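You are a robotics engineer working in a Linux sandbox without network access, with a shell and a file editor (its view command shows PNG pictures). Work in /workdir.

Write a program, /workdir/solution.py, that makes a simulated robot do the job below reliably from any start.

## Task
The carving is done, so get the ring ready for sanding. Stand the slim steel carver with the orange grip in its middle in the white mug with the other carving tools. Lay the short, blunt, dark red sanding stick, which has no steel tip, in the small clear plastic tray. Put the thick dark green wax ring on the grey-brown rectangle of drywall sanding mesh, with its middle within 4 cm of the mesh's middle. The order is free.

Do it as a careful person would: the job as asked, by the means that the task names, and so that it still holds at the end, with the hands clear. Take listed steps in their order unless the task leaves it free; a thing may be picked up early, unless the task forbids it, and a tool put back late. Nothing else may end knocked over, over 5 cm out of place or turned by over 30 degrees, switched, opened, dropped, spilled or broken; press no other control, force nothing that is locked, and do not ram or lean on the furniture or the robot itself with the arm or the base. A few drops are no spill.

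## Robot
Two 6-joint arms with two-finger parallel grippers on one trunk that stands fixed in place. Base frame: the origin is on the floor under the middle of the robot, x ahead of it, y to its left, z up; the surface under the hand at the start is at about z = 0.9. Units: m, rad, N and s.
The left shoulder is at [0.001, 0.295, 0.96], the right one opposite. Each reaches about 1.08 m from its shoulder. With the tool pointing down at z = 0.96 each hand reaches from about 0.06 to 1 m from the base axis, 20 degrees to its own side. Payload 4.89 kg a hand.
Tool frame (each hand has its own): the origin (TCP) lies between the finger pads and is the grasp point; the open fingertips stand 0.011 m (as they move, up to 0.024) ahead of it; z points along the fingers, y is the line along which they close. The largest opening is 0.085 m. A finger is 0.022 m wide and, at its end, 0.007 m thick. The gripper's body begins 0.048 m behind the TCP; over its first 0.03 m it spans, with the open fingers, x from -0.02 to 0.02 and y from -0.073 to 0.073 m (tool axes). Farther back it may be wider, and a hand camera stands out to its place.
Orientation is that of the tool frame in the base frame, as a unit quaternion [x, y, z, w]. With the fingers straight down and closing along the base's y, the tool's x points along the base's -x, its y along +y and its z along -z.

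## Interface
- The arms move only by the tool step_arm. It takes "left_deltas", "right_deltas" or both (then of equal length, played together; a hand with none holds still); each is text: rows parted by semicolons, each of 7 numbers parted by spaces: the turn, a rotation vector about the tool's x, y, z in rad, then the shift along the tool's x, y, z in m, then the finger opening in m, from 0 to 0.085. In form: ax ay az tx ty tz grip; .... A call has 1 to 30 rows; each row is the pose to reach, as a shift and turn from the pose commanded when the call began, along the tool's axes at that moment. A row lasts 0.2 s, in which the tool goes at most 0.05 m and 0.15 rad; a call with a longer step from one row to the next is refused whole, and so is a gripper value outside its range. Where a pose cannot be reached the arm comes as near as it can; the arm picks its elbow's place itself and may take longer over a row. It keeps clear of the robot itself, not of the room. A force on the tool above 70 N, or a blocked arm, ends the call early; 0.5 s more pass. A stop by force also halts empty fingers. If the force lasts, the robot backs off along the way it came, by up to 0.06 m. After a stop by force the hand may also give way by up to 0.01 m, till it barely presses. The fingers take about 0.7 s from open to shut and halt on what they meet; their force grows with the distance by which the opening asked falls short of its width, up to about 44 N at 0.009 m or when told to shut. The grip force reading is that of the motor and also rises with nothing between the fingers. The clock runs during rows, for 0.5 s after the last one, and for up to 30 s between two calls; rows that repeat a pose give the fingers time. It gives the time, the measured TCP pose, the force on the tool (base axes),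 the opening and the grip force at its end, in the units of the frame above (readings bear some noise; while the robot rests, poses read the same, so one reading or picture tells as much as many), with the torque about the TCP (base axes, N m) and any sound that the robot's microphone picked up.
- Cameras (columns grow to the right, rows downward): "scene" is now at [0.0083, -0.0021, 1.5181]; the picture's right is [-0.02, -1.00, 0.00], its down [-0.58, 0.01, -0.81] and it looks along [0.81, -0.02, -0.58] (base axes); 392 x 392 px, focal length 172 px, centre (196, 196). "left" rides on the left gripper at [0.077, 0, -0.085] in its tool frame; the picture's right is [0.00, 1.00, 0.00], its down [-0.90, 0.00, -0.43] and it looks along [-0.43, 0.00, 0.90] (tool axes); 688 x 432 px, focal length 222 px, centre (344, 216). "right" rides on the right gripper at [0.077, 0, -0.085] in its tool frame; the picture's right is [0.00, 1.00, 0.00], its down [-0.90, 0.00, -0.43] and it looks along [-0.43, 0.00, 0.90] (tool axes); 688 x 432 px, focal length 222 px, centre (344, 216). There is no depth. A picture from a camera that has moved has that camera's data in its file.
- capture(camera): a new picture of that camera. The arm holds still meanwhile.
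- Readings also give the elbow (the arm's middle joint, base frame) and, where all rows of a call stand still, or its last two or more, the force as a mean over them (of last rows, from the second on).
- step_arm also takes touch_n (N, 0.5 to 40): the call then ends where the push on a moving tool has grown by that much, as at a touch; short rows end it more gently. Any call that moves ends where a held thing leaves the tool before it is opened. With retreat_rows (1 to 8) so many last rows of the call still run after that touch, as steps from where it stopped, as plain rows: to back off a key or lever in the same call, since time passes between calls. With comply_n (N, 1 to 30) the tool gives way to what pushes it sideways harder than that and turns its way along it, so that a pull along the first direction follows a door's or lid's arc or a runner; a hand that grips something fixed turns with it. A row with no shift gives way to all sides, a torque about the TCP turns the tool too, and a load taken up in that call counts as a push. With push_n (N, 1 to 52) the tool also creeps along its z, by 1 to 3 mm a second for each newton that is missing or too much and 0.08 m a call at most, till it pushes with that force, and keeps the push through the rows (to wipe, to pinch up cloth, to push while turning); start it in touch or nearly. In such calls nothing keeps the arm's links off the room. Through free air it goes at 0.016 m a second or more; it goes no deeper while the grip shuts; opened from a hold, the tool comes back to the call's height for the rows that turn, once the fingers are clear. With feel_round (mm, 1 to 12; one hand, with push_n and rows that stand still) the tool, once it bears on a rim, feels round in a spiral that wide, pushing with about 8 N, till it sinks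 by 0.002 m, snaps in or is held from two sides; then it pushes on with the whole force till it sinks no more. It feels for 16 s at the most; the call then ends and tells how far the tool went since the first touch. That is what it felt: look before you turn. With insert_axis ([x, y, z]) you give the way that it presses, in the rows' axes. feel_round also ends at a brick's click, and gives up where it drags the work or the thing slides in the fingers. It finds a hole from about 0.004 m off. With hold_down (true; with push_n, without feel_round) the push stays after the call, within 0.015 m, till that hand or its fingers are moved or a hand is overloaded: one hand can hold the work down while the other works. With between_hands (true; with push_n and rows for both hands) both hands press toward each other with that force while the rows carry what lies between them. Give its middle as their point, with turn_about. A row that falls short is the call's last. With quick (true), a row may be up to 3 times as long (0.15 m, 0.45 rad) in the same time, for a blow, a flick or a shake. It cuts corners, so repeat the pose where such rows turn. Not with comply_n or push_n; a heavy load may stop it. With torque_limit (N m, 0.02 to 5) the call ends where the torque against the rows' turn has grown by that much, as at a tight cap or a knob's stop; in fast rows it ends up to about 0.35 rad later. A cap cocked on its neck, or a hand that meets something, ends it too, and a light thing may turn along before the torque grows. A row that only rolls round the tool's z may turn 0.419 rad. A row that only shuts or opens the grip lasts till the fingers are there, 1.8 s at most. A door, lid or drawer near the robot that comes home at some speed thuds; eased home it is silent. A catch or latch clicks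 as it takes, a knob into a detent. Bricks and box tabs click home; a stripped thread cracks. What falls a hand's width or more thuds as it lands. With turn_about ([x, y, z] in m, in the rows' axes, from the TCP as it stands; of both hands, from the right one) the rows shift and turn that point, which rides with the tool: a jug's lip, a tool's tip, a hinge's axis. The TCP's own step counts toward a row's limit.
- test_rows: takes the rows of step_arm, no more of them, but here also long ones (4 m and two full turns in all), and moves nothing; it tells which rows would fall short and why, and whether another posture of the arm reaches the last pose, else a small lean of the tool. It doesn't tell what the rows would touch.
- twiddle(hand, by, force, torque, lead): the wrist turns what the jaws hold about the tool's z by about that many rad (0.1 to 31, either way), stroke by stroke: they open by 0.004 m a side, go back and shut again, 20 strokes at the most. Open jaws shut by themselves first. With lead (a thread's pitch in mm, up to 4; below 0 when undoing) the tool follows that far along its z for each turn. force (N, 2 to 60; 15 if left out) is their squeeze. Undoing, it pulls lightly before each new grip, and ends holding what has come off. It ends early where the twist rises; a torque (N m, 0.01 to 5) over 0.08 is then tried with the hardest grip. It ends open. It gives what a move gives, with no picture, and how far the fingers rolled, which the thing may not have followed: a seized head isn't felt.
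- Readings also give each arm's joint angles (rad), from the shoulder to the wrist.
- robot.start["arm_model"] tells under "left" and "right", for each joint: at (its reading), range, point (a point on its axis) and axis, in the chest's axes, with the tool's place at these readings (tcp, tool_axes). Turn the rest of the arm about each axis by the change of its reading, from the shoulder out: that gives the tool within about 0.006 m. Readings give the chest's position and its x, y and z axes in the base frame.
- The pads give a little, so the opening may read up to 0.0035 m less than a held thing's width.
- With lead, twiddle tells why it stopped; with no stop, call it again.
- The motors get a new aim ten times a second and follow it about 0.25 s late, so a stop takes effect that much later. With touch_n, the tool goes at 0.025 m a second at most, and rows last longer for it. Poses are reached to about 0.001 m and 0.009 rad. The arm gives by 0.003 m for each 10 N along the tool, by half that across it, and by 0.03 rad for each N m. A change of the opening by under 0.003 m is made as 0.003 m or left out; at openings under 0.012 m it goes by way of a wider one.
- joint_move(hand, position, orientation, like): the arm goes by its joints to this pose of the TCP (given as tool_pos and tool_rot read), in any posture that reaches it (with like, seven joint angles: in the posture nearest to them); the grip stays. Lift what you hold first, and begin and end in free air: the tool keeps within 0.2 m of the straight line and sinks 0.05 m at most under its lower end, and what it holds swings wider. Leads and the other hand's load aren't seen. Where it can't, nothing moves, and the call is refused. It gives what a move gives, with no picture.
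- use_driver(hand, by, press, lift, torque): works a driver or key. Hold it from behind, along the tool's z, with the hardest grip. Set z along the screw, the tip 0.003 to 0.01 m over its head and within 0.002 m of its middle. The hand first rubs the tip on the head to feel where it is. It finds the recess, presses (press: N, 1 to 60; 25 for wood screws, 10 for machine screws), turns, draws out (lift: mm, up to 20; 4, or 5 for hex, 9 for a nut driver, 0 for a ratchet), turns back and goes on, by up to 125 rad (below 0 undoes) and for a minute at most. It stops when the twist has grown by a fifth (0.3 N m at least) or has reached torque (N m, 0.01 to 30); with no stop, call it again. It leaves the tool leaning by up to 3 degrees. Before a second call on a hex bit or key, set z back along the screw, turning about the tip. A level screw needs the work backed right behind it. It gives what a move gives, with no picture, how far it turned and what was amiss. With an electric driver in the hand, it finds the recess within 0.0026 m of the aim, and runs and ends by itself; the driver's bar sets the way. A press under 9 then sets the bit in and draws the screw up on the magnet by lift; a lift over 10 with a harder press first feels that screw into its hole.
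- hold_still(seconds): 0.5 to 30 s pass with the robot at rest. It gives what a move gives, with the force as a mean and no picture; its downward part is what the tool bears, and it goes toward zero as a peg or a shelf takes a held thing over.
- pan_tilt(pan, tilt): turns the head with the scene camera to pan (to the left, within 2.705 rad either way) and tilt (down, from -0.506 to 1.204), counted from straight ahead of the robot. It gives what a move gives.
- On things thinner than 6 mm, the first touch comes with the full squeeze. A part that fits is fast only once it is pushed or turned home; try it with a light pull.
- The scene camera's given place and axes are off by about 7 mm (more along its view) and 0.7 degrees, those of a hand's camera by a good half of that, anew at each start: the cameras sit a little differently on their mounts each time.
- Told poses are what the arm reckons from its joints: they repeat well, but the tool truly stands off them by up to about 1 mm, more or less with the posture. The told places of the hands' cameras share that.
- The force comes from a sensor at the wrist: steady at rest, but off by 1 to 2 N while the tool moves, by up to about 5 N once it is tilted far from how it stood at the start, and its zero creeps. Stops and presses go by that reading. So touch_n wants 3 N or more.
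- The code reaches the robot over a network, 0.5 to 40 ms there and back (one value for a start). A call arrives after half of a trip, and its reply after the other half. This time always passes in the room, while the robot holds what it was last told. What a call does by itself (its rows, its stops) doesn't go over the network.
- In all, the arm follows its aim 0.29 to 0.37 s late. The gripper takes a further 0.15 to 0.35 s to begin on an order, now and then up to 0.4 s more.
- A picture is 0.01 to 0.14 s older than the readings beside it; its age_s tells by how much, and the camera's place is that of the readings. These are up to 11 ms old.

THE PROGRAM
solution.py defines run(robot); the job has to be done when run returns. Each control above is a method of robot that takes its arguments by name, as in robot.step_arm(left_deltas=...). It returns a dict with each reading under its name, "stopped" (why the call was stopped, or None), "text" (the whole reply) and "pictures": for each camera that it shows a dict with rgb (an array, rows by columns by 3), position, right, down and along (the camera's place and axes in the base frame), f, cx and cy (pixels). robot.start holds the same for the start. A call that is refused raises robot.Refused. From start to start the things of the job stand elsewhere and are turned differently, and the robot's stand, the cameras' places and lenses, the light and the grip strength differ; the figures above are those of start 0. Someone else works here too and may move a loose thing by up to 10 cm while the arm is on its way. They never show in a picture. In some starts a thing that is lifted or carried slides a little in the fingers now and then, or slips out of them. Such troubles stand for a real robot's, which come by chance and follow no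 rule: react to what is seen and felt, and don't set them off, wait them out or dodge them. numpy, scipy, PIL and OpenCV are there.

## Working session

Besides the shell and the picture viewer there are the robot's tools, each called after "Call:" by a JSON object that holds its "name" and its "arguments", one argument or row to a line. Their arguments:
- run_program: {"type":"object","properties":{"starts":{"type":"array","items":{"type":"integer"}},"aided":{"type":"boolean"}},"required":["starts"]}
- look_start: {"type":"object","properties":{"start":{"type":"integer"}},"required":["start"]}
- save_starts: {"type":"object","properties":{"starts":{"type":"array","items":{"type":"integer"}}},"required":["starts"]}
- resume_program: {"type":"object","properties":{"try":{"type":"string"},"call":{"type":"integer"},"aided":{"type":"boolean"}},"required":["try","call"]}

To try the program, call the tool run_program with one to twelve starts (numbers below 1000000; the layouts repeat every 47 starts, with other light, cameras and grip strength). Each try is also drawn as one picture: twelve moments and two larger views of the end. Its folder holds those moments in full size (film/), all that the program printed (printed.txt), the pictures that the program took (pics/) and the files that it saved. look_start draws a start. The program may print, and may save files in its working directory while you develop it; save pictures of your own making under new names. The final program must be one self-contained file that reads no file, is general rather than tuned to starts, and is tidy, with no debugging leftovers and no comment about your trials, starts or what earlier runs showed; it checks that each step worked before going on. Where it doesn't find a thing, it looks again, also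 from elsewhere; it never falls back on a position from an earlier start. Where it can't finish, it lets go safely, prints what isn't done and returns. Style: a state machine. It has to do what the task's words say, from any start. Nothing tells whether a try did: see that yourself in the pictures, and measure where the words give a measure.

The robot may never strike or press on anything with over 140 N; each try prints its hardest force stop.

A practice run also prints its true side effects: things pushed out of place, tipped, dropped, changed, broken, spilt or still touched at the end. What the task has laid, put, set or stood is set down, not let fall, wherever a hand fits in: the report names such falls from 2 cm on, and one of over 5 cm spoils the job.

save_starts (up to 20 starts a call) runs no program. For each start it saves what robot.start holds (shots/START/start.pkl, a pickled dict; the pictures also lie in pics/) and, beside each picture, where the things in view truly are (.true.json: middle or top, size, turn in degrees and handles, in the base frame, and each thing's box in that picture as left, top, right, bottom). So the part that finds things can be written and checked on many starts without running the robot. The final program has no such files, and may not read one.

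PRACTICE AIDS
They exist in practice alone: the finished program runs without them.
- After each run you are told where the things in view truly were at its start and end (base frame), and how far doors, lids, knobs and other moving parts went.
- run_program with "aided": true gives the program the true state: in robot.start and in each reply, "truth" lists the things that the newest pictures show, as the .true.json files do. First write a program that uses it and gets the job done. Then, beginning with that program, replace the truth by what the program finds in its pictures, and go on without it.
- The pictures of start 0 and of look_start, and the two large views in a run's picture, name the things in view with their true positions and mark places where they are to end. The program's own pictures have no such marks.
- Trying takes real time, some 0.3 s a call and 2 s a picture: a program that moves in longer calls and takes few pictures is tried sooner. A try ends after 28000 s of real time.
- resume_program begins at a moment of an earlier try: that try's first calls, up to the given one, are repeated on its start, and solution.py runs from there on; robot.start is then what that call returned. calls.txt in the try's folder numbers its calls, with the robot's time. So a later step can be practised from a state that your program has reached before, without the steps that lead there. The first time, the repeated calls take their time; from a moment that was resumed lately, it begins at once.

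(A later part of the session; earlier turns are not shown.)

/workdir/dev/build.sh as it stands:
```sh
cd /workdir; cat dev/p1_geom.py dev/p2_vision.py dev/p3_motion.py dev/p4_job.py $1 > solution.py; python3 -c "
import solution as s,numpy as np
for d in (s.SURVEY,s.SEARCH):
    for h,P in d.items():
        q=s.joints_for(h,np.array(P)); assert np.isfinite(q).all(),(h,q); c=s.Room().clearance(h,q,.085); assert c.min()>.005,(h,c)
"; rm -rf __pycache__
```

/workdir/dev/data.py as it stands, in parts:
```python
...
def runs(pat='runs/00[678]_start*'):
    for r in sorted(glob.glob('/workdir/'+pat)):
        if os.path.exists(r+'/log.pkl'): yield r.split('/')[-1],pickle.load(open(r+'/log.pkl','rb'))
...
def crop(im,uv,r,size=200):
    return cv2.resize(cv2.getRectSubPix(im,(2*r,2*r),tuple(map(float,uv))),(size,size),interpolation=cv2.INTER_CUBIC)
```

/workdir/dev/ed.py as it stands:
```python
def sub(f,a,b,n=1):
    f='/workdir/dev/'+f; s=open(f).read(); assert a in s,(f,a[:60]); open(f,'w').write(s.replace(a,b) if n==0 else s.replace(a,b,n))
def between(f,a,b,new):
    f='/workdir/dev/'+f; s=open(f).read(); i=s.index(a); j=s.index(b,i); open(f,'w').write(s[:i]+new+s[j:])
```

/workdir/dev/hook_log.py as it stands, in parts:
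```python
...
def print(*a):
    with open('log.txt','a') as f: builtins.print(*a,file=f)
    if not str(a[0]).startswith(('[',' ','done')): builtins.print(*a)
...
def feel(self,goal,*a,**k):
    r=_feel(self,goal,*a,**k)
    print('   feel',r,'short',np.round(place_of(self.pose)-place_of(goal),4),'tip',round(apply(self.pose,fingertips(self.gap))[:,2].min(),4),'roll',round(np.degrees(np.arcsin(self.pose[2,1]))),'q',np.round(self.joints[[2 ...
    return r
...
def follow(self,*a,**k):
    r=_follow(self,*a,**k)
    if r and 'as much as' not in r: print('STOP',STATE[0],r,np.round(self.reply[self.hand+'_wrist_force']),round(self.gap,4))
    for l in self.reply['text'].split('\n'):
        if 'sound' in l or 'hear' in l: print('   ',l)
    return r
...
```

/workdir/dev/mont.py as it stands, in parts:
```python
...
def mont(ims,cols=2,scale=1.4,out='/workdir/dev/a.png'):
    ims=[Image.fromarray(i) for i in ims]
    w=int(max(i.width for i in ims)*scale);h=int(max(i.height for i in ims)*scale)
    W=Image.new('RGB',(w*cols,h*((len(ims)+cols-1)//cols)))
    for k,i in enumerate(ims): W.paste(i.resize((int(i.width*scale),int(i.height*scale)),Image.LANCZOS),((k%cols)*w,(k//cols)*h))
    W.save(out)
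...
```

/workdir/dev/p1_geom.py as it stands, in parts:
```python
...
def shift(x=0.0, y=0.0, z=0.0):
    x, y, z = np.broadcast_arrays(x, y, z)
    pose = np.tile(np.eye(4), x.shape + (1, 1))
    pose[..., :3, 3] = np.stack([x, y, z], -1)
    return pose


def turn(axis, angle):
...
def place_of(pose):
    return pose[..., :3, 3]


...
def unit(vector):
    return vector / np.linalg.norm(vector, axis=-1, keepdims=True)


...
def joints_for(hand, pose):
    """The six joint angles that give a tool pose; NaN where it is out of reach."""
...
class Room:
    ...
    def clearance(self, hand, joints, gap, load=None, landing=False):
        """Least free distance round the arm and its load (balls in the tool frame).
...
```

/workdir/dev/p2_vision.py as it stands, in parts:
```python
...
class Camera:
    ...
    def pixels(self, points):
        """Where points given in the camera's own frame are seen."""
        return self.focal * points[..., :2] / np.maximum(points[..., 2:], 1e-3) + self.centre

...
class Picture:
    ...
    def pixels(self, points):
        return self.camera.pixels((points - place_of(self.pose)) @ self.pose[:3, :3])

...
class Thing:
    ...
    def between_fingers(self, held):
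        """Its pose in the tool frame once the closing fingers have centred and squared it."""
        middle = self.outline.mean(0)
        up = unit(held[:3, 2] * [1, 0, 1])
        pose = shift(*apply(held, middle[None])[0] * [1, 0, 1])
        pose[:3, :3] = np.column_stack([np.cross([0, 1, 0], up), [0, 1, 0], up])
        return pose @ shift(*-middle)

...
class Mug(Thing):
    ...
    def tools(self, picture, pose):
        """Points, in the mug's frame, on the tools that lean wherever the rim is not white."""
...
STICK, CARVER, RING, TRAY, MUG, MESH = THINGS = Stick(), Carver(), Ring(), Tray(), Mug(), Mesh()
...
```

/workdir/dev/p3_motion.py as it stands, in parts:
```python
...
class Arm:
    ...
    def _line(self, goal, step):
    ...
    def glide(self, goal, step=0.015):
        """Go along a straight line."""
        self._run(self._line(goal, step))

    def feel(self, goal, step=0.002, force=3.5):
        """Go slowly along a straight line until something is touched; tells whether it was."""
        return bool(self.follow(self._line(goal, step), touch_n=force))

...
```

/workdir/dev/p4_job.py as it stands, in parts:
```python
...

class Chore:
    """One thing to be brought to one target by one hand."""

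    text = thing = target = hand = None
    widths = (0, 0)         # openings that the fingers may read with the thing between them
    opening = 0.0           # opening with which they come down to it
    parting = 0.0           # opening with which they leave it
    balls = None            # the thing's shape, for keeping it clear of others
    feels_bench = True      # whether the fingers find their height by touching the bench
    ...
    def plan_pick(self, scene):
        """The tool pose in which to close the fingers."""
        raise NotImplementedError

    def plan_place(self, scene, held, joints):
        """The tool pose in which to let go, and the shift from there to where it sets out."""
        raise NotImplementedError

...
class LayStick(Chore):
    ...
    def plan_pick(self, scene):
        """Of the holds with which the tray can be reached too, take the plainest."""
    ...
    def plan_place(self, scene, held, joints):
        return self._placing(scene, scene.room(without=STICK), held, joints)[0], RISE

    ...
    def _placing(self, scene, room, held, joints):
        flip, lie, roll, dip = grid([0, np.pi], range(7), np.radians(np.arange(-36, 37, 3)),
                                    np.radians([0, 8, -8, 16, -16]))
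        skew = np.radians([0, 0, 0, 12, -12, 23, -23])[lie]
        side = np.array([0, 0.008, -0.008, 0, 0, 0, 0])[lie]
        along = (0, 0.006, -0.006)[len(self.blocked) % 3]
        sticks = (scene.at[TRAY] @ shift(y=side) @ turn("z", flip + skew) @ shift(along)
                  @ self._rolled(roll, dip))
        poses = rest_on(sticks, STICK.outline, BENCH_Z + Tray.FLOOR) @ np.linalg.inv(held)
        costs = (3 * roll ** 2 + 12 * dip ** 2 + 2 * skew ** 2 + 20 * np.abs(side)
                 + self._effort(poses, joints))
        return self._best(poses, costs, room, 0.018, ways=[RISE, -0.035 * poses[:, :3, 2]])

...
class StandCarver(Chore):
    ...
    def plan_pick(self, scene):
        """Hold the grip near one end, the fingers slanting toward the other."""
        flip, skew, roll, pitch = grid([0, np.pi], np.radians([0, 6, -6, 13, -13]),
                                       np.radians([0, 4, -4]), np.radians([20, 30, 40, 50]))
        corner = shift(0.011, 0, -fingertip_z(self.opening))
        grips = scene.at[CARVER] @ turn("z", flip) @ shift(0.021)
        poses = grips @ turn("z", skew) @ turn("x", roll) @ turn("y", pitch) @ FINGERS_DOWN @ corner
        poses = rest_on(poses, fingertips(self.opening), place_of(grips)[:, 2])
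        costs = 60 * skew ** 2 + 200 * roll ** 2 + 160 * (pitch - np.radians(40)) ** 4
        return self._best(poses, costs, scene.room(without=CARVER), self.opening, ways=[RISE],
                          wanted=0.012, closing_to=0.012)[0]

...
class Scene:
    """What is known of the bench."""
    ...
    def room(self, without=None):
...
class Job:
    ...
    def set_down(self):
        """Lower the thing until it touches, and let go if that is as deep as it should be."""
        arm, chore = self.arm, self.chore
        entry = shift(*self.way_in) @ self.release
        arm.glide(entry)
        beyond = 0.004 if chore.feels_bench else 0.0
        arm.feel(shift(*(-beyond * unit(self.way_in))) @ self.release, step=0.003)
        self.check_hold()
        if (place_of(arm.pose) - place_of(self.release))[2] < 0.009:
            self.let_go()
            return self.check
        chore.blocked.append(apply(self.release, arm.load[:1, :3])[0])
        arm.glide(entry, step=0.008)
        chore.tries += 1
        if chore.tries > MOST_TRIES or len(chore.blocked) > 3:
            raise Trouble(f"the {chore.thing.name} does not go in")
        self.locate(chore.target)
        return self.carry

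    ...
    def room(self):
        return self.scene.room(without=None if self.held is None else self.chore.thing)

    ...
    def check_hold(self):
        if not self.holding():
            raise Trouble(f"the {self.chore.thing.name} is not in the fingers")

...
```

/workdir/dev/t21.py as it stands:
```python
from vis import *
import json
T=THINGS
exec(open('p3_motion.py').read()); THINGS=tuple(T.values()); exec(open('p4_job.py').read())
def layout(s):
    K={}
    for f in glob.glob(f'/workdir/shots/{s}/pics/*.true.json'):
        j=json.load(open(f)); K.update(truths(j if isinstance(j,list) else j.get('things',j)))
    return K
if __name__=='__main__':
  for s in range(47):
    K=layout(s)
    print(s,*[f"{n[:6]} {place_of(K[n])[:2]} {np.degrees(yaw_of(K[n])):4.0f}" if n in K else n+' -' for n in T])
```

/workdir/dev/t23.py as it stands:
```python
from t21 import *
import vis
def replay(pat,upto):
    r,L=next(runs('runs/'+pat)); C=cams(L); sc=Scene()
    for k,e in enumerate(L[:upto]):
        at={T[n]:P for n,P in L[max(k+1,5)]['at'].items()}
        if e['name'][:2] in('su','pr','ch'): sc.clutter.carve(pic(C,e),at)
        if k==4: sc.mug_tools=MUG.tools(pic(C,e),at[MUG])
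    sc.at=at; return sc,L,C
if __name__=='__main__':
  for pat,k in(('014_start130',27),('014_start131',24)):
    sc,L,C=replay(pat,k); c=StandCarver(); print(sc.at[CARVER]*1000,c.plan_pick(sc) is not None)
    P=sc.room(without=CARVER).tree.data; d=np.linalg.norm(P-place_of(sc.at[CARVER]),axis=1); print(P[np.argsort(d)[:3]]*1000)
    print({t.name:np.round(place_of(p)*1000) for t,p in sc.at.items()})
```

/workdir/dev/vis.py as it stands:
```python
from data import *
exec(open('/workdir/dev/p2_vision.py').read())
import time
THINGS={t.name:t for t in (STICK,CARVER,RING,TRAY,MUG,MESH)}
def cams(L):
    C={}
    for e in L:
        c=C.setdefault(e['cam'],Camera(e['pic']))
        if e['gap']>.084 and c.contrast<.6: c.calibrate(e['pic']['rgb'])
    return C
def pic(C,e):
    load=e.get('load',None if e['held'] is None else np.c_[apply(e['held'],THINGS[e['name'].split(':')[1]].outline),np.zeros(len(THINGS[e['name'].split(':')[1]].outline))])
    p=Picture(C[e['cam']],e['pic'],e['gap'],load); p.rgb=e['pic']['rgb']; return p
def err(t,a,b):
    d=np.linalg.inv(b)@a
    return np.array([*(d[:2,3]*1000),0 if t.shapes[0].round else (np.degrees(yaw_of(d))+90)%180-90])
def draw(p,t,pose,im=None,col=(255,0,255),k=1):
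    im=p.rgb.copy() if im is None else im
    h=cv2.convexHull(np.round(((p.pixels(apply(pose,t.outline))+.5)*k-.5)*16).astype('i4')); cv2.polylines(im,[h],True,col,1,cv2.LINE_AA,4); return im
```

```bash
cd /workdir/dev; export OMP_NUM_THREADS=1; python3 audit.py '015*'; for r in ../runs/015*; do echo $r; grep -A2 "carry:carver" $r/log.txt | cut -c1-130; done; python3 - <<'E'
from vis import *
ims=[]
for r,L in runs('runs/015*'):
    C=cams(L)
    for nm in('carry:carver','check:carver'):
        e=[e for e in L if e['name']==nm][-1]; p=pic(C,e)
        ims.append(crop(p.rgb,p.pixels(place_of(e['at']['mug'])+[0,0,.096]),110 if 'carry' in nm else 75,200))
mont(ims[0::2]+ims[1::2],8,1)
E
```

```text
015_start149 stick [38. 17.] top0.92 carver [0.904, 1.046] r9 ring 1 err[0.8, 0.7, 1.6, 0.6, 1.4, 0.9] 
    su5 pr2 ap1 ca3 ch2 pr2 ap1 ca3 ch1 su2 pr3 ap4 ca1 ch1 re3 
    tray@11 moved 5 
    mug@19 moved 6
015_start155 stick [37. 25.] top0.92 carver [0.905, 1.055] r30 ring 1 err[1.4, 0.8, 0.8, 0.8, 0.9, 1.2] 
015_start164 stick [38. 18.] top0.92 carver [0.905, 1.047] r10 ring 0 err[3.0, 3.0, 1.9, 2.2, 0.9, 0.8] 
    su5 pr2 ap1 ca1 ch2 pr2 ap1 ca3 ch1 su2 pr3 ap1 ca1 ch1 re3
015_start165 stick [42. 26.] top0.92 carver [0.904, 1.047] r9 ring 2 err[1.1, 0.8, 0.8, 1.6, 1.5, 2.6] 
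    su5 pr2 ap1 ca1 ch2 pr2 ap1 ca3 ch1 su2 pr3 ap4 ca1 ch1 re3 
    mug@17 moved 3
015_start167 stick [37. 26.] top0.92 carver [0.905, 1.054] r29 ring 1 err[1.2, 1.1, 1.2, 0.2, 0.6, 1.0] 
    su5 pr2 ap1 ca3 ch2 pr2 ap1 ca1 ch1 su2 pr3 ap1 ca1 ch1 re3 
    tray@11 moved 3
015_start169 stick [40. 27.] top0.92 carver [0.904, 1.048] r9 ring 1 err[0.8, 0.6, 0.9, 0.8, 1.1, 2.0] 
    su6 pr2 ap1 ca1 ch2 pr2 ap1 ca1 ch1 su2 pr3 ap1 ca1 ch1 re3
015_start172 stick [38. 13.] top0.92 carver [0.905, 1.048] r6 ring 2 err[2.0, 2.5, 0.5, 2.7, 1.4, 2.1] 
015_start180 stick [37. 25.] top0.92 carver [0.905, 1.055] r30 ring 1 err[2.5, 2.7, 1.4, 2.7, 1.7, 2.9] 
../runs/015_start149
[114s cpu6.7 pic19] carry:carver p=[ 0.807 -0.324  1.136] z=[ 0.43 -0.75 -0.5 ] gap=0.0072
   feel False short [ 0.     -0.0001  0.0014] tip 0.9917 roll 0 q [1.45 1.02] 
[129s cpu0.0 pic19] set_down:carver p=[ 0.789 -0.293  1.033] z=[ 0.43 -0.75 -0.51] gap=0.0183
../runs/015_start155
[113s cpu2.7 pic15] carry:carver p=[ 0.871 -0.333  1.142] z=[ 0.61 -0.38 -0.69] gap=0.0071
   feel False short [ 0.0003  0.0007 -0.    ] tip 0.992 roll -3 q [1.45 0.41] 
[126s cpu0.0 pic15] set_down:carver p=[ 0.838 -0.318  1.046] z=[ 0.6  -0.39 -0.7 ] gap=0.0181
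../runs/015_start164
[114s cpu6.7 pic17] carry:carver p=[ 0.805 -0.326  1.136] z=[ 0.43 -0.74 -0.51] gap=0.0072
   feel True short [ 0.0006 -0.0001  0.0015] tip 0.992 roll 0 q [1.46 1.  ] 
[128s cpu0.0 pic17] set_down:carver p=[ 0.788 -0.294  1.034] z=[ 0.43 -0.74 -0.51] gap=0.0184
../runs/015_start165
[117s cpu5.9 pic17] carry:carver p=[ 0.81  -0.253  1.137] z=[ 0.42 -0.75 -0.51] gap=0.0071
   feel False short [-0.     -0.      0.0001] tip 0.9908 roll 0 q [1.33 1.17] 
[131s cpu0.0 pic17] set_down:carver p=[ 0.792 -0.222  1.033] z=[ 0.43 -0.75 -0.5 ] gap=0.0179
../runs/015_start167
[106s cpu2.3 pic17] carry:carver p=[ 0.869 -0.344  1.141] z=[ 0.19 -0.66 -0.73] gap=0.0072
   feel False short [ 0.0002 -0.0007 -0.0003] tip 0.9926 roll 2 q [0.96 1.41] 
[120s cpu0.0 pic17] set_down:carver p=[ 0.86  -0.303  1.048] z=[ 0.2  -0.65 -0.73] gap=0.0180
../runs/015_start169
[112s cpu2.2 pic16] carry:carver p=[ 0.827 -0.281  1.141] z=[-0.03  0.72 -0.69] gap=0.0072
   feel False short [-0.0004  0.0004 -0.0003] tip 0.9921 roll 3 q [ 1.05 -1.89] 
[126s cpu0.0 pic16] set_down:carver p=[ 0.822 -0.316  1.046] z=[-0.03  0.72 -0.69] gap=0.0184
../runs/015_start172
[109s cpu2.7 pic15] carry:carver p=[ 0.794 -0.246  1.14 ] z=[-0.04  0.72 -0.69] gap=0.0073
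   feel False short [-0.0002  0.0005 -0.0005] tip 0.9921 roll 3 q [ 1.2  -1.84] 
[124s cpu0.0 pic15] set_down:carver p=[ 0.789 -0.282  1.045] z=[-0.03  0.72 -0.69] gap=0.0185
../runs/015_start180
[106s cpu2.9 pic15] carry:carver p=[ 0.842 -0.372  1.141] z=[ 0.59 -0.36 -0.73] gap=0.0073
   feel False short [0.0002 0.     0.0002] tip 0.9926 roll -1 q [1.58 0.39] 
[121s cpu0.0 pic15] set_down:carver p=[ 0.805 -0.353  1.048] z=[ 0.59 -0.36 -0.73] gap=0.0181
```

View /workdir/dev/a.png

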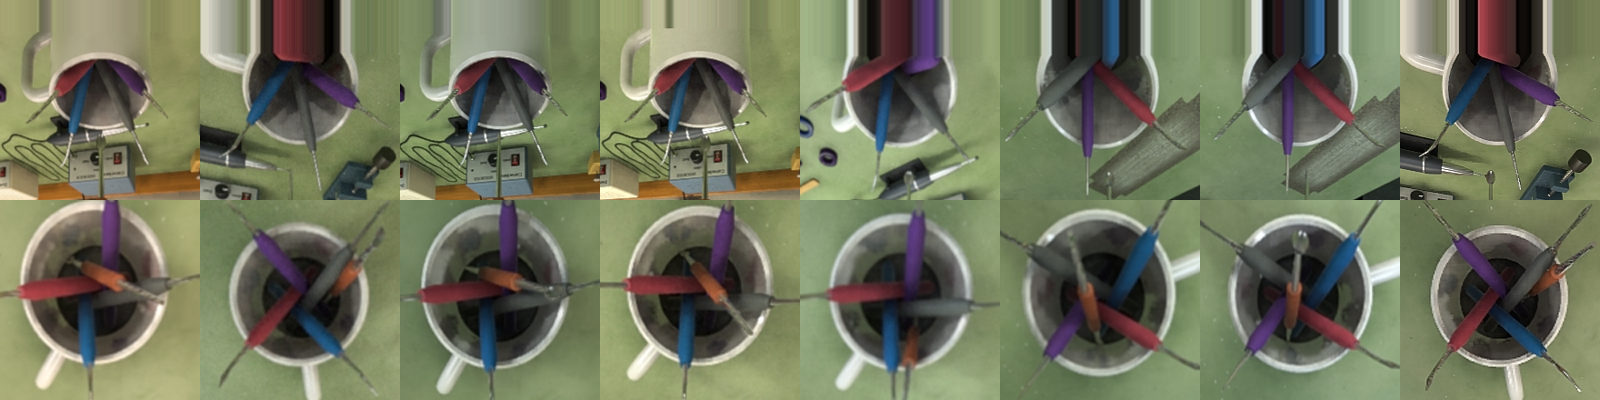

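```bash
cd /workdir/dev; export OMP_NUM_THREADS=1; cat > t25.py <<'E'
from t21 import *
for s in map(int,sys.argv[1:]):
    K=layout(s); sc=Scene(); sc.at={T[k]:K[k] for k in T if k in K}; c=LayStick(); g=c.plan_pick(sc)
    if g is None: print(s,'NONE'); continue
    held=STICK.between_fingers(np.linalg.inv(g)@sc.at[STICK]); room=sc.room(without=STICK); p,cost=c._placing(sc,room,held,None)
    if p is None: print(s,'no place'); continue
    S=np.linalg.inv(sc.at[TRAY])@p@held
    print(s,'cost',round(cost,1),'held',np.round(place_of(held)*1000),'pitch',round(np.degrees(np.arcsin(held[2,0]))),'roll',round(np.degrees(np.arcsin(p[2,1]))),'dip',round(np.degrees(S[2,0])),'out',np.round(1000*room.clearance('right',joints_for('right',p@shift(z=-np.array([0,.005,.01,.015,.02,.03]))),.0228,landing=True),1))
E
python3 t25.py 8 14 16 23 24 26 28 31 39 43 36 5 1; python3 - <<'E'
from ed import *
f='p4_job.py'
sub(f,'''class Chore:''','''def way_out(poses):
    """Shifts along which the fingers draw back once they have let go."""
    return [-length * poses[:, :3, 2] for length in (0.007, 0.014, 0.022, 0.035)]


class Chore:''')
sub(f,'-0.035 * poses[:, :3, 2]]','*way_out(poses)]',0)
E
echo; time python3 t25.py 8 14 16 23 24 26 28 31 39 43 36 5 1
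```

```text
8 cost 0.3 held [ 7.  0. 34.] pitch -25 roll 15 dip 0 out [ 5.2  5.8  6.   7.7 10.2 11.4]
14 cost 2.3 held [15.  0. 44.] pitch -35 roll 29 dip 16 out [ 6.5  8.2  9.6 12.2 15.1 19.3]
16 cost 1.5 held [-15.   0.  25.] pitch -15 roll -21 dip -8 out [ 4.9  6.9  6.9  8.3  9.4 13.2]
23 cost 2.3 held [10.  0. 31.] pitch -15 roll -32 dip 16 out [ 3.7  3.8  5.9  8.8 11.1 18.4]
24 cost 2.9 held [15.  0. 44.] pitch -35 roll -32 dip 16 out [ 2.6  6.1  7.5 10.2 13.9 15.9]
26 cost 1.7 held [-10.   0.  31.] pitch 15 roll -30 dip -8 out [ 3.2  4.1  3.9  5.5  8.6 14.3]
28 cost 2.7 held [ 9.  0. 47.] pitch -45 roll 23 dip 16 out [ 2.5  4.3  8.  10.8 12.4 15.5]
31 cost 1.0 held [ 4.  0. 36.] pitch -35 roll -18 dip 8 out [ 2.9  4.   6.5  9.4 10.9 16.5]
39 cost 2.2 held [-10.   0.  33.] pitch 15 roll -32 dip -16 out [ 3.4  4.1  6.8  9.3 12.  18. ]
43 cost 1.4 held [-10.   0.  31.] pitch 15 roll 30 dip -8 out [ 5.2  6.9  7.5  7.9  9.9 16. ]
36 cost 0.1 held [ 2.  0. 28.] pitch 15 roll -3 dip 0 out [ 4.8  5.2  7.2  9.7 11.7 18.4]
5 cost 0.1 held [-2.  0. 28.] pitch -15 roll 0 dip 0 out [ 4.4  5.   7.2 10.5 12.3 18.4]
1 cost 0.1 held [ 0.  0. 26.] pitch 0 roll 0 dip 0 out [ 4.7  4.6  6.1  9.2 12.2 18.6]

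8 cost 0.3 held [ 7.  0. 34.] pitch -25 roll 15 dip 0 out [ 5.2  5.8  6.   7.7 10.2 11.4]
14 cost 2.3 held [15.  0. 44.] pitch -35 roll 29 dip 16 out [ 6.5  8.2  9.6 12.2 15.1 19.3]
16 cost 1.5 held [-15.   0.  25.] pitch -15 roll -21 dip -8 out [ 4.9  6.9  6.9  8.3  9.4 13.2]
23 cost 2.3 held [10.  0. 31.] pitch -15 roll -32 dip 16 out [ 3.7  3.8  5.9  8.8 11.1 18.4]
24 cost 2.9 held [15.  0. 44.] pitch -35 roll -32 dip 16 out [ 2.6  6.1  7.5 10.2 13.9 15.9]
26 cost 1.7 held [-10.   0.  31.] pitch 15 roll -30 dip -8 out [ 3.2  4.1  3.9  5.5  8.6 14.3]
28 cost 2.7 held [ 9.  0. 47.] pitch -45 roll 23 dip 16 out [ 2.5  4.3  8.  10.8 12.4 15.5]
31 cost 1.0 held [ 4.  0. 36.] pitch -35 roll -18 dip 8 out [ 2.9  4.   6.5  9.4 10.9 16.5]
39 cost 2.2 held [-10.   0.  33.] pitch 15 roll -32 dip -16 out [ 3.4  4.1  6.8  9.3 12.  18. ]
43 cost 1.4 held [-10.   0.  31.] pitch 15 roll 30 dip -8 out [ 5.2  6.9  7.5  7.9  9.9 16. ]
36 cost 0.1 held [ 2.  0. 28.] pitch 15 roll -3 dip 0 out [ 4.8  5.2  7.2  9.7 11.7 18.4]
5 cost 0.1 held [-2.  0. 28.] pitch -15 roll 0 dip 0 out [ 4.4  5.   7.2 10.5 12.3 18.4]
1 cost 0.1 held [ 0.  0. 26.] pitch 0 roll 0 dip 0 out [ 4.7  4.6  6.1  9.2 12.2 18.6]
real	0m37.031s
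user	0m36.612s
sys	0m0.375s
```

```bash
cd /workdir/dev; export OMP_NUM_THREADS=1; cat > t26.py <<'E'
from t23 import *
for pat in sys.argv[1:]:
  for r,L in runs('runs/'+pat):
    C=cams(L); k=[k for k,e in enumerate(L) if e['name']=='carry:carver'][-1]; e=L[k]
    sc=Scene(); sc.at={T[n]:P for n,P in e['at'].items()}; m=[x for x in L if x['name']=='prepare:carver'][0]; sc.mug_tools=MUG.tools(pic(C,m),sc.at[MUG])
    c=StandCarver(); out=[]
    for ws in((0.035,),(0.007, 0.014, 0.022, 0.035)):
        c.plan_place.__func__.__globals__['way_out']=lambda poses:[-l*poses[:,:3,2] for l in ws]
        p,w=c.plan_place(sc,e['held'],joints_for('right',e['pose']))
        out+=[p[:3,2],'foot',round(1000*place_of(p@e['held']@c.FOOT)[2]),np.round(1000*sc.room(without=CARVER).clearance('right',joints_for('right',p@shift(z=-np.array([0,.005,.01,.015,.02,.03]))),.018,landing=True),1)]
    print(r,*out)
E
python3 t26.py '015_start149' 015_start164 015_start155 015_start169
```

```text
015_start149 [ 0.43 -0.75 -0.51] foot 917 [-0.1  1.7  4.2  7.2 11.2 16.8] [ 0.43 -0.75 -0.51] foot 917 [-0.1  1.7  4.2  7.2 11.2 16.8]
015_start164 [ 0.43 -0.75 -0.51] foot 917 [ 0.2  1.8  4.2  7.9 12.2 19. ] [ 0.43 -0.75 -0.51] foot 917 [ 0.2  1.8  4.2  7.9 12.2 19. ]
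015_start155 [ 0.61 -0.39 -0.69] foot 917 [3.5 5.4 5.7 4.7 4.8 4.8] [ 0.61 -0.39 -0.69] foot 917 [3.5 5.4 5.7 4.7 4.8 4.8]
015_start169 [-0.03  0.72 -0.69] foot 917 [4.3 6.1 6.7 5.8 5.6 5.8] [-0.03  0.72 -0.69] foot 917 [4.3 6.1 6.7 5.8 5.6 5.8]
```

```bash
cd /workdir/dev; export OMP_NUM_THREADS=1; python3 - <<'E'
from ed import *
f='p4_job.py'
between(f,'def way_out','class Chore:','')
sub(f,'*way_out(poses)]','-0.035 * poses[:, :3, 2]]',0)
sub(f,'''turn("z", flip) @ shift(0.021)''','''turn("z", flip) @ shift(np.maximum(0.021, 0.033 - 0.017 * pitch))''')
sub(f,'''        arm.feel(shift(*(-beyond * unit(self.way_in))) @ self.release, step=0.003)
        self.check_hold()
        if (place_of(arm.pose) - place_of(self.release))[2] < 0.009:''','''        if arm.feel(shift(*(-beyond * unit(self.way_in))) @ self.release, step=0.003):
            arm.glide(shift(z=0.002) @ arm.pose)
        self.check_hold()
        if (place_of(arm.pose) - place_of(self.release))[2] < 0.011:''')
sub('p3_motion.py','''        return bool(self.follow(self._line(goal, step), touch_n=force))''','''        stopped = self.follow(self._line(goal, step), touch_n=force)
        return bool(stopped) or (place_of(self.pose) - place_of(goal))[2] > 0.001''')
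E
cd ..; sh dev/build.sh "dev/hook_log.py"
```

```text
(no output)
```

Call:
{"name": "run_program", "arguments": {
  "starts": [149,165,157,184,158,170],
  "aided": true
}}

```text
start 149: the program ran to its end; ended at 217 s after 101 calls; force stops 0; side effects: none; picture: runs/016_start149/film.png
truly, at the start (base frame, m): spoon carver middle [0.534, -0.471, 0.904], turned 156.0 degrees; mug top [0.827, -0.361, 0.906], turned -135.0 degrees; sanding stick middle [0.89, -0.031, 0.908], turned 135.0 degrees; clear box top [1.05, -0.193, 0.904], turned 44.0 degrees; wax ring blank middle [0.997, 0.335, 0.902], turned -115.0 degrees; drywall sanding screen middle [0.764, -0.198, 0.9], its own corners [[0.792, -0.099, 0.9], [0.667, -0.234, 0.9], [0.735, -0.297, 0.9], [0.86, -0.162, 0.9]], 100% lying open; wax carver middle [0.818, -0.376, 0.972], turned -121.0 degrees; wax carver middle [0.812, -0.354, 0.972], turned -116.0 degrees; wax ring blank middle [0.725, -0.477, 0.904], turned -135.0 degrees; wax carver middle [0.842, -0.367, 0.972], turned -115.0 degrees; flat wax file middle [0.62, -0.575, 0.906], turned -133.0 degrees; wax carver middle [0.837, -0.347, 0.973], turned -117.0 degrees; tool mug middle [0.814, -0.374, 0.948], turned -135.0 degrees; round file middle [0.652, -0.599, 0.906], turned -134.0 degrees; wax ring blank middle [0.753, -0.52, 0.906], turned -135.0 degrees
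truly, at the end (base frame, m): mug top [0.827, -0.36, 0.906], turned -135.0 degrees; sanding stick middle [1.052, -0.195, 0.912], turned 146.0 degrees; clear box top [1.05, -0.193, 0.904], turned 44.0 degrees; wax ring blank middle [0.764, -0.198, 0.907], turned -141.0 degrees; drywall sanding screen middle [0.764, -0.198, 0.9], its own corners [[0.792, -0.099, 0.9], [0.667, -0.234, 0.9], [0.735, -0.297, 0.9], [0.86, -0.162, 0.9]], 100% lying open; flat wax file middle [0.62, -0.575, 0.906], turned -133.0 degrees; round file middle [0.652, -0.599, 0.906], turned -134.0 degrees; wax ring blank middle [0.725, -0.477, 0.904], turned -135.0 degrees; wax tablet middle [0.502, -0.714, 0.906], turned -127.0 degrees; wax stock drawer middle [0.546, -0.565, 0.777], slid to 0.0 (shut 0.0, open 0.34); bench brush middle [0.675, -0.633, 0.909], turned -135.0 degrees; wax ring blank middle [0.753, -0.52, 0.906], turned -135.0 degrees; tool mug middle [0.814, -0.374, 0.948], turned -135.0 degrees
truly, parts that move: top stack drawer slides from 0 (shut) to 340 (open) mm: 0 at the start, 0 to 0 on the way, 0 at the end; vice screw turns from 0 (shut) to 3060 (open) degrees: 0 at the start, 0 to 0 on the way, 0 at the end; ball bur turns from 0 (shut) to 360 (open) degrees: 0 at the start, 0 to 0 on the way, 0 at the end; vice jaw slides from 0 (shut) to 34 (open) mm: 0 at the start, 0 to 0 on the way, 0 at the end; pencil drawer slides from 0 (shut) to 280 (open) mm: 0 at the start, 0 to 0 on the way, 0 at the end; small right drawer slides from 0 (shut) to 220 (open) mm: 0 at the start, 0 to 0 on the way, 0 at the end; thumb screw turns from 0 (shut) to 360 (open) degrees: 0 at the start, 0 to 0 on the way, 0 at the end; wax stock drawer slides from 0 (shut) to 340 (open) mm: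 0 at the start, 0 to 0 on the way, 0 at the end

start 165: the program ran to its end; ended at 228 s after 103 calls; force stops 0; side effects: none; picture: runs/016_start165/film.png
truly, at the start (base frame, m): spoon carver middle [0.583, -0.149, 0.904], turned -140.0 degrees; mug top [0.827, -0.29, 0.906], turned -135.0 degrees; sanding stick middle [0.89, 0.002, 0.908], turned 2.0 degrees; clear box top [1.088, -0.2, 0.904], turned -27.0 degrees; wax ring blank middle [0.997, 0.405, 0.902], turned -115.0 degrees; drywall sanding screen middle [0.764, -0.127, 0.9], its own corners [[0.792, -0.028, 0.9], [0.667, -0.163, 0.9], [0.735, -0.226, 0.9], [0.86, -0.092, 0.9]], 100% lying open; flat wax file middle [0.62, -0.505, 0.906], turned -133.0 degrees; wax ring blank middle [0.725, -0.407, 0.904], turned -135.0 degrees; round file middle [0.652, -0.528, 0.906], turned -134.0 degrees; wax carver middle [0.818, -0.306, 0.972], turned -121.0 degrees; wax carver middle [0.812, -0.284, 0.972], turned -116.0 degrees; wax ring blank middle [0.753, -0.449, 0.906], turned -135.0 degrees; wax carver middle [0.842, -0.296, 0.972], turned -115.0 degrees; bench brush middle [0.675, -0.562, 0.909], turned -135.0 degrees; tool mug middle [0.814, -0.303, 0.948], turned -135.0 degrees; wax carver middle [0.837, -0.276, 0.973], turned -117.0 degrees
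truly, at the end (base frame, m): mug top [0.827, -0.29, 0.906], turned -135.0 degrees; sanding stick middle [1.092, -0.19, 0.912], turned -111.0 degrees; clear box top [1.089, -0.2, 0.904], turned -27.0 degrees; wax ring blank middle [0.763, -0.128, 0.907], turned -142.0 degrees; drywall sanding screen middle [0.764, -0.127, 0.9], its own corners [[0.792, -0.028, 0.9], [0.667, -0.163, 0.9], [0.735, -0.226, 0.9], [0.86, -0.092, 0.9]], 100% lying open; flat wax file middle [0.62, -0.505, 0.906], turned -133.0 degrees; wax tablet middle [0.502, -0.643, 0.906], turned -127.0 degrees; round file middle [0.652, -0.528, 0.906], turned -134.0 degrees; bench brush middle [0.675, -0.562, 0.909], turned -135.0 degrees; wax ring blank middle [0.725, -0.407, 0.904], turned -135.0 degrees; wax stock drawer middle [0.546, -0.494, 0.777], slid to 0.0 (shut 0.0, open 0.34); scale power button middle [0.407, -0.742, 0.919], slid to -0.0 (shut 0.0, open 0.002); wax ring blank middle [0.753, -0.449, 0.906], turned -135.0 degrees; wax pen middle [0.691, -0.652, 0.92], turned -135.0 degrees; polish tin middle [0.516, -0.757, 0.908], turned -135.0 degrees; wax pen rest middle [0.68, -0.664, 0.911], turned -135.0 degrees
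truly, parts that move: wax stock drawer slides from 0 (shut) to 340 (open) mm: 0 at the start, 0 to 0 on the way, 0 at the end; vice screw turns from 0 (shut) to 3060 (open) degrees: 0 at the start, 0 to 0 on the way, 0 at the end; vice jaw slides from 0 (shut) to 34 (open) mm: 0 at the start, 0 to 0 on the way, 0 at the end; top stack drawer slides from 0 (shut) to 340 (open) mm: 0 at the start, 0 to 0 on the way, 0 at the end; ball bur turns from 0 (shut) to 360 (open) degrees: 0 at the start, 0 to 0 on the way, 0 at the end; pencil drawer slides from 0 (shut) to 280 (open) mm: 0 at the start, 0 to 0 on the way, 0 at the end; small right drawer slides from 0 (shut) to 220 (open) mm: 0 at the start, 0 to 0 on the way, 0 at the end; thumb screw turns from 0 (shut) to 360 (open) degrees: 0 at the start, 0 to 0 on the way, 0 at the end

start 157: the program ran to its end; ended at 209 s after 92 calls; force stops 0; side effects: none; picture: runs/016_start157/film.png
truly, at the start (base frame, m): spoon carver middle [0.476, -0.457, 0.904], turned 91.0 degrees; mug top [0.827, -0.29, 0.906], turned -135.0 degrees; sanding stick middle [0.836, 0.076, 0.908], turned -37.0 degrees; clear box top [1.021, -0.12, 0.904], turned 110.0 degrees; wax ring blank middle [0.997, 0.405, 0.902], turned -115.0 degrees; drywall sanding screen middle [0.764, -0.127, 0.9], its own corners [[0.792, -0.028, 0.9], [0.667, -0.163, 0.9], [0.735, -0.226, 0.9], [0.86, -0.092, 0.9]], 100% lying open; flat wax file middle [0.62, -0.505, 0.906], turned -133.0 degrees; wax ring blank middle [0.725, -0.406, 0.904], turned -135.0 degrees; round file middle [0.652, -0.528, 0.906], turned -134.0 degrees; wax carver middle [0.818, -0.306, 0.972], turned -121.0 degrees; wax carver middle [0.812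, -0.283, 0.972], turned -116.0 degrees; wax ring blank middle [0.753, -0.449, 0.906], turned -135.0 degrees; bench brush middle [0.675, -0.562, 0.909], turned -135.0 degrees; wax carver middle [0.842, -0.296, 0.972], turned -115.0 degrees; tool mug middle [0.814, -0.303, 0.948], turned -135.0 degrees; wax tablet middle [0.502, -0.643, 0.906], turned -127.0 degrees
truly, at the end (base frame, m): spoon carver middle [0.827, -0.259, 0.98], turned 29.0 degrees; mug top [0.827, -0.29, 0.906], turned -135.0 degrees; sanding stick middle [1.036, -0.111, 0.912], turned -163.0 degrees; clear box top [1.021, -0.12, 0.904], turned 110.0 degrees; wax ring blank middle [0.763, -0.128, 0.907], turned -157.0 degrees; drywall sanding screen middle [0.764, -0.127, 0.9], its own corners [[0.792, -0.028, 0.9], [0.667, -0.163, 0.9], [0.735, -0.226, 0.9], [0.86, -0.092, 0.9]], 100% lying open; flat wax file middle [0.62, -0.505, 0.906], turned -133.0 degrees; wax tablet middle [0.502, -0.643, 0.906], turned -127.0 degrees; round file middle [0.652, -0.528, 0.906], turned -134.0 degrees; bench brush middle [0.675, -0.562, 0.909], turned -135.0 degrees; wax ring blank middle [0.725, -0.406, 0.904], turned -135.0 degrees; wax stock drawer middle [0.546, -0.494, 0.777], slid to 0.0 (shut 0.0, open 0.34); scale power button middle [0.407, -0.742, 0.919], slid to -0.0 (shut 0.0, open 0.002); wax ring blank middle [0.753, -0.449, 0.906], turned -135.0 degrees; wax pen middle [0.691, -0.652, 0.92], turned -135.0 degrees; polish tin middle [0.516, -0.757, 0.908], turned -135.0 degrees
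truly, parts that move: wax stock drawer slides from 0 (shut) to 340 (open) mm: 0 at the start, 0 to 0 on the way, 0 at the end; top stack drawer slides from 0 (shut) to 340 (open) mm: 0 at the start, 0 to 0 on the way, 0 at the end; micromotor dial turns from 0 (shut) to 180 (open) degrees: 0 at the start, 0 to 0 on the way, 0 at the end; vice screw turns from 0 (shut) to 3060 (open) degrees: 0 at the start, 0 to 0 on the way, 0 at the end; vice jaw slides from 0 (shut) to 34 (open) mm: 0 at the start, 0 to 0 on the way, 0 at the end; ball bur turns from 0 (shut) to 360 (open) degrees: 0 at the start, 0 to 0 on the way, 0 at the end; pencil drawer slides from 0 (shut) to 280 (open) mm: 0 at the start, 0 to 0 on the way, 0 at the end; small right drawer slides from 0 (shut) to 220 (open) mm: 0 at the start, 0 to 0 on the way, 0 at the end

start 184: the program ran to its end; ended at 203 s after 94 calls; force stops 0; side effects: none; picture: runs/016_start184/film.png
truly, at the start (base frame, m): spoon carver middle [0.378, -0.431, 0.904], turned 33.0 degrees; mug top [0.757, -0.29, 0.906], turned -135.0 degrees; sanding stick middle [0.784, -0.184, 0.908], turned -52.0 degrees; clear box top [1.022, -0.149, 0.904], turned 105.0 degrees; wax ring blank middle [0.926, 0.405, 0.902], turned -115.0 degrees; drywall sanding screen middle [0.693, -0.127, 0.9], its own corners [[0.722, -0.028, 0.9], [0.596, -0.163, 0.9], [0.664, -0.226, 0.9], [0.79, -0.092, 0.9]], 100% lying open; flat wax file middle [0.549, -0.505, 0.906], turned -133.0 degrees; round file middle [0.582, -0.528, 0.906], turned -134.0 degrees; wax ring blank middle [0.654, -0.406, 0.904], turned -135.0 degrees; bench brush middle [0.605, -0.562, 0.909], turned -135.0 degrees; wax ring blank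 middle [0.682, -0.449, 0.906], turned -135.0 degrees; wax carver middle [0.747, -0.306, 0.972], turned -121.0 degrees; wax carver middle [0.742, -0.283, 0.972], turned -116.0 degrees; wax carver middle [0.771, -0.296, 0.972], turned -115.0 degrees; wax carver middle [0.767, -0.276, 0.973], turned -117.0 degrees; tool mug middle [0.743, -0.303, 0.948], turned -135.0 degrees
truly, at the end (base frame, m): spoon carver middle [0.757, -0.259, 0.98], turned 25.0 degrees; mug top [0.757, -0.29, 0.906], turned -135.0 degrees; sanding stick middle [1.037, -0.142, 0.912], turned 16.0 degrees; clear box top [1.022, -0.149, 0.904], turned 105.0 degrees; wax ring blank middle [0.694, -0.128, 0.907], turned -135.0 degrees; drywall sanding screen middle [0.693, -0.127, 0.9], its own corners [[0.722, -0.028, 0.9], [0.596, -0.163, 0.9], [0.664, -0.226, 0.9], [0.79, -0.092, 0.9]], 100% lying open; flat wax file middle [0.549, -0.505, 0.906], turned -133.0 degrees; round file middle [0.582, -0.528, 0.906], turned -134.0 degrees; wax ring blank middle [0.654, -0.406, 0.904], turned -135.0 degrees; wax tablet middle [0.431, -0.643, 0.906], turned -127.0 degrees; bench brush middle [0.605, -0.562, 0.909], turned -135.0 degrees; wax ring blank middle [0.682, -0.449, 0.906], turned -135.0 degrees; wax stock drawer middle [0.475, -0.494, 0.777], slid to 0.0 (shut 0.0, open 0.34); wax carver middle [0.747, -0.306, 0.972], turned -126.0 degrees; wax pen middle [0.621, -0.652, 0.92], turned -135.0 degrees; wax carver middle [0.742, -0.283, 0.973], turned -116.0 degrees
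truly, parts that move: vice screw turns from 0 (shut) to 3060 (open) degrees: 0 at the start, 0 to 0 on the way, 0 at the end; vice jaw slides from 0 (shut) to 34 (open) mm: 0 at the start, 0 to 0 on the way, 0 at the end; ball bur turns from 0 (shut) to 360 (open) degrees: 0 at the start, 0 to 0 on the way, 0 at the end; top stack drawer slides from 0 (shut) to 340 (open) mm: 0 at the start, 0 to 0 on the way, 0 at the end; pencil drawer slides from 0 (shut) to 280 (open) mm: 0 at the start, 0 to 0 on the way, 0 at the end; wax stock drawer slides from 0 (shut) to 340 (open) mm: 0 at the start, 0 to 0 on the way, 0 at the end; scale power button slides from 0 (shut) to 2 (open) mm: -0 at the start, -0 to -0 on the way, -0 at the end; micromotor switch turns from 0 (shut) to -24 (open) degrees: -0 at the start, -0 to -0 on the way, -0 at the end

start 158: the program ran to its end; ended at 210 s after 100 calls; force stops 0; side effects: none; picture: runs/016_start158/film.png
truly, at the start (base frame, m): spoon carver middle [0.364, -0.454, 0.904], turned 57.0 degrees; mug top [0.757, -0.36, 0.906], turned -135.0 degrees; sanding stick middle [0.926, -0.121, 0.908], turned 28.0 degrees; clear box top [1.009, -0.221, 0.904], turned -163.0 degrees; drywall sanding screen middle [0.693, -0.198, 0.9], its own corners [[0.722, -0.099, 0.9], [0.596, -0.233, 0.9], [0.664, -0.297, 0.9], [0.79, -0.162, 0.9]], 100% lying open; flat wax file middle [0.549, -0.575, 0.906], turned -133.0 degrees; wax carver middle [0.747, -0.376, 0.972], turned -121.0 degrees; wax ring blank middle [0.654, -0.477, 0.904], turned -135.0 degrees; wax carver middle [0.742, -0.354, 0.972], turned -116.0 degrees; wax carver middle [0.771, -0.367, 0.972], turned -115.0 degrees; wax carver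 middle [0.767, -0.346, 0.973], turned -117.0 degrees; tool mug middle [0.744, -0.374, 0.948], turned -135.0 degrees; round file middle [0.582, -0.599, 0.906], turned -134.0 degrees
truly, at the end (base frame, m): spoon carver middle [0.783, -0.376, 0.98], turned 14.0 degrees; mug top [0.757, -0.36, 0.906], turned -135.0 degrees; sanding stick middle [1.01, -0.221, 0.912], turned 107.0 degrees; clear box top [1.009, -0.221, 0.904], turned -163.0 degrees; wax ring blank middle [0.692, -0.2, 0.907], turned -132.0 degrees; drywall sanding screen middle [0.693, -0.198, 0.9], its own corners [[0.722, -0.099, 0.9], [0.596, -0.233, 0.9], [0.664, -0.297, 0.9], [0.79, -0.162, 0.9]], 100% lying open; flat wax file middle [0.549, -0.575, 0.906], turned -133.0 degrees; wax ring blank middle [0.654, -0.477, 0.904], turned -135.0 degrees; round file middle [0.582, -0.599, 0.906], turned -134.0 degrees; wax ring blank middle [0.682, -0.52, 0.906], turned -135.0 degrees; wax carver middle [0.747, -0.376, 0.972], turned -121.0 degrees; bench brush middle [0.605, -0.633, 0.909], turned -135.0 degrees; wax carver middle [0.742, -0.354, 0.972], turned -116.0 degrees; tool mug middle [0.744, -0.374, 0.948], turned -135.0 degrees; wax carver middle [0.771, -0.367, 0.972], turned -115.0 degrees; wax tablet middle [0.431, -0.714, 0.906], turned -127.0 degrees
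truly, parts that move: vice screw turns from 0 (shut) to 3060 (open) degrees: 0 at the start, 0 to 0 on the way, 0 at the end; top stack drawer slides from 0 (shut) to 340 (open) mm: 0 at the start, 0 to 0 on the way, 0 at the end; vice jaw slides from 0 (shut) to 34 (open) mm: 0 at the start, 0 to 0 on the way, 0 at the end; ball bur turns from 0 (shut) to 360 (open) degrees: 0 at the start, 0 to 0 on the way, 0 at the end; micromotor switch turns from 0 (shut) to -24 (open) degrees: -0 at the start, -0 to -0 on the way, -0 at the end; ball bur turns from 0 (shut) to 360 (open) degrees: 0 at the start, 0 to 0 on the way, 0 at the end; pencil drawer slides from 0 (shut) to 280 (open) mm: 0 at the start, 0 to 0 on the way, 0 at the end; small right drawer slides from 0 (shut) to 220 (open) mm: 0 at the start, 0 to 0 on the way, 0 at the end

start 170: the program ran to its end; ended at 197 s after 94 calls; force stops 0; side effects: none; picture: runs/016_start170/film.png
truly, at the start (base frame, m): spoon carver middle [0.481, -0.337, 0.904], turned -146.0 degrees; mug top [0.827, -0.29, 0.906], turned -135.0 degrees; sanding stick middle [0.931, 0.035, 0.908], turned 149.0 degrees; clear box top [0.967, -0.165, 0.904], turned -26.0 degrees; wax ring blank middle [0.997, 0.405, 0.902], turned -115.0 degrees; drywall sanding screen middle [0.764, -0.127, 0.9], its own corners [[0.792, -0.028, 0.9], [0.667, -0.163, 0.9], [0.735, -0.226, 0.9], [0.86, -0.092, 0.9]], 100% lying open; wax carver middle [0.812, -0.283, 0.972], turned -116.0 degrees; wax carver middle [0.818, -0.306, 0.972], turned -121.0 degrees; flat wax file middle [0.62, -0.505, 0.906], turned -133.0 degrees; wax ring blank middle [0.725, -0.406, 0.904], turned -135.0 degrees; wax carver middle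 [0.842, -0.296, 0.972], turned -115.0 degrees; wax carver middle [0.837, -0.276, 0.973], turned -117.0 degrees; tool mug middle [0.814, -0.303, 0.948], turned -135.0 degrees; round file middle [0.652, -0.528, 0.906], turned -134.0 degrees; wax ring blank middle [0.753, -0.449, 0.906], turned -135.0 degrees
truly, at the end (base frame, m): spoon carver middle [0.829, -0.285, 0.976], turned 97.0 degrees; mug top [0.827, -0.29, 0.906], turned -135.0 degrees; sanding stick middle [0.969, -0.167, 0.912], turned 62.0 degrees; clear box top [0.967, -0.165, 0.904], turned -26.0 degrees; wax ring blank middle [0.765, -0.127, 0.907], turned -143.0 degrees; drywall sanding screen middle [0.764, -0.127, 0.9], its own corners [[0.792, -0.028, 0.9], [0.667, -0.163, 0.9], [0.735, -0.226, 0.9], [0.86, -0.092, 0.9]], 100% lying open; flat wax file middle [0.62, -0.505, 0.906], turned -133.0 degrees; wax tablet middle [0.502, -0.643, 0.906], turned -127.0 degrees; round file middle [0.652, -0.528, 0.906], turned -134.0 degrees; bench brush middle [0.675, -0.562, 0.909], turned -135.0 degrees; wax ring blank middle [0.725, -0.406, 0.904], turned -135.0 degrees; wax stock drawer middle [0.546, -0.494, 0.777], slid to 0.0 (shut 0.0, open 0.34); scale power button middle [0.407, -0.742, 0.919], slid to -0.0 (shut 0.0, open 0.002); wax ring blank middle [0.753, -0.449, 0.906], turned -135.0 degrees; wax pen middle [0.691, -0.652, 0.92], turned -135.0 degrees; polish tin middle [0.516, -0.757, 0.908], turned -135.0 degrees
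truly, parts that move: wax stock drawer slides from 0 (shut) to 340 (open) mm: 0 at the start, 0 to 0 on the way, 0 at the end; top stack drawer slides from 0 (shut) to 340 (open) mm: 0 at the start, 0 to 0 on the way, 0 at the end; vice screw turns from 0 (shut) to 3060 (open) degrees: 0 at the start, 0 to 0 on the way, 0 at the end; vice jaw slides from 0 (shut) to 34 (open) mm: 0 at the start, 0 to 0 on the way, 0 at the end; ball bur turns from 0 (shut) to 360 (open) degrees: 0 at the start, 0 to 0 on the way, 0 at the end; pencil drawer slides from 0 (shut) to 280 (open) mm: 0 at the start, 0 to 0 on the way, 0 at the end; small right drawer slides from 0 (shut) to 220 (open) mm: 0 at the start, 0 to 0 on the way, 0 at the end; tweezer leg turns from 0 (shut) to 5 (open) degrees: -0 at the start, -0 to -0 on the way, -0 at the end
```

```bash
cd /workdir/dev; export OMP_NUM_THREADS=1; python3 audit.py '016*'; cd ..; sh dev/build.sh; awk 'length>100{print FILENAME": "FNR": "$0}' solution.py; python3 -m pyflakes solution.py 2>&1 | head; wc -l solution.py; grep -n "open(\|pickle\|truth\|start [0-9]" solution.py
```

```text
016_start149 stick [37. 16.] top0.92 carver [0.904, 1.046] r9 ring 0 err[0.8, 0.3, 1.8, 0.5, 1.0, 0.9] 
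    su5 pr2 ap1 ca1 ch2 pr2 ap1 ca3 ch1 su2 pr3 ap4 ca1 ch1 re3
016_start157 stick [40. 25.] top0.92 carver [0.905, 1.055] r31 ring 1 err[0.6, 1.7, 1.1, 0.9, 1.1, 1.7] 
016_start158 stick [37.  6.] top0.92 carver [0.905, 1.055] r31 ring 2 err[1.5, 1.1, 0.6, 1.2, 1.3, 1.5] 
    su5 pr2 ap1 ca3 ch4 pr2 ap1 ca1 ch1 su2 pr3 ap1 ca1 ch1 re4
016_start165 stick [39. 20.] top0.92 carver [0.904, 1.047] r9 ring 1 err[1.1, 1.0, 1.0, 1.5, 1.4, 2.5] 
    su5 pr2 ap1 ca1 ch2 pr2 ap1 ca3 ch1 su2 pr3 ap4 ca1 ch1 re3
016_start170 stick [39.  8.] top0.92 carver [0.905, 1.046] r5 ring 1 err[1.7, 1.7, 1.1, 1.4, 1.0, 1.2] 
    su5 pr2 ap1 ca1 ch2 pr2 ap1 ca1 ch1 su2 pr4 ap1 ca1 ch1 re4
016_start184 stick [39. 23.] top0.92 carver [0.905, 1.055] r31 ring 1 err[0.9, 1.6, 1.2, 0.3, 1.3, 1.2] 
    su5 pr2 ap1 ca3 ch2 pr2 ap1 ca1 ch1 su2 pr3 ap1 ca1 ch1 re3
solution.py: 376:         normals, up = self.normals @ np.swapaxes(poses[..., :3, :3], -1, -2), poses[..., None, :3, 2]
solution.py: 418:         """A sighting, scored by all sides of the outline, the colour within and the ground round."""
solution.py: 426:         return Sighting(outline * ramp(colour, 0.1, 0.7) * ramp(ground, 0.1, 0.6), seen.mean(), pose)
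python3.13: No module named pyflakes
1537 solution.py
```

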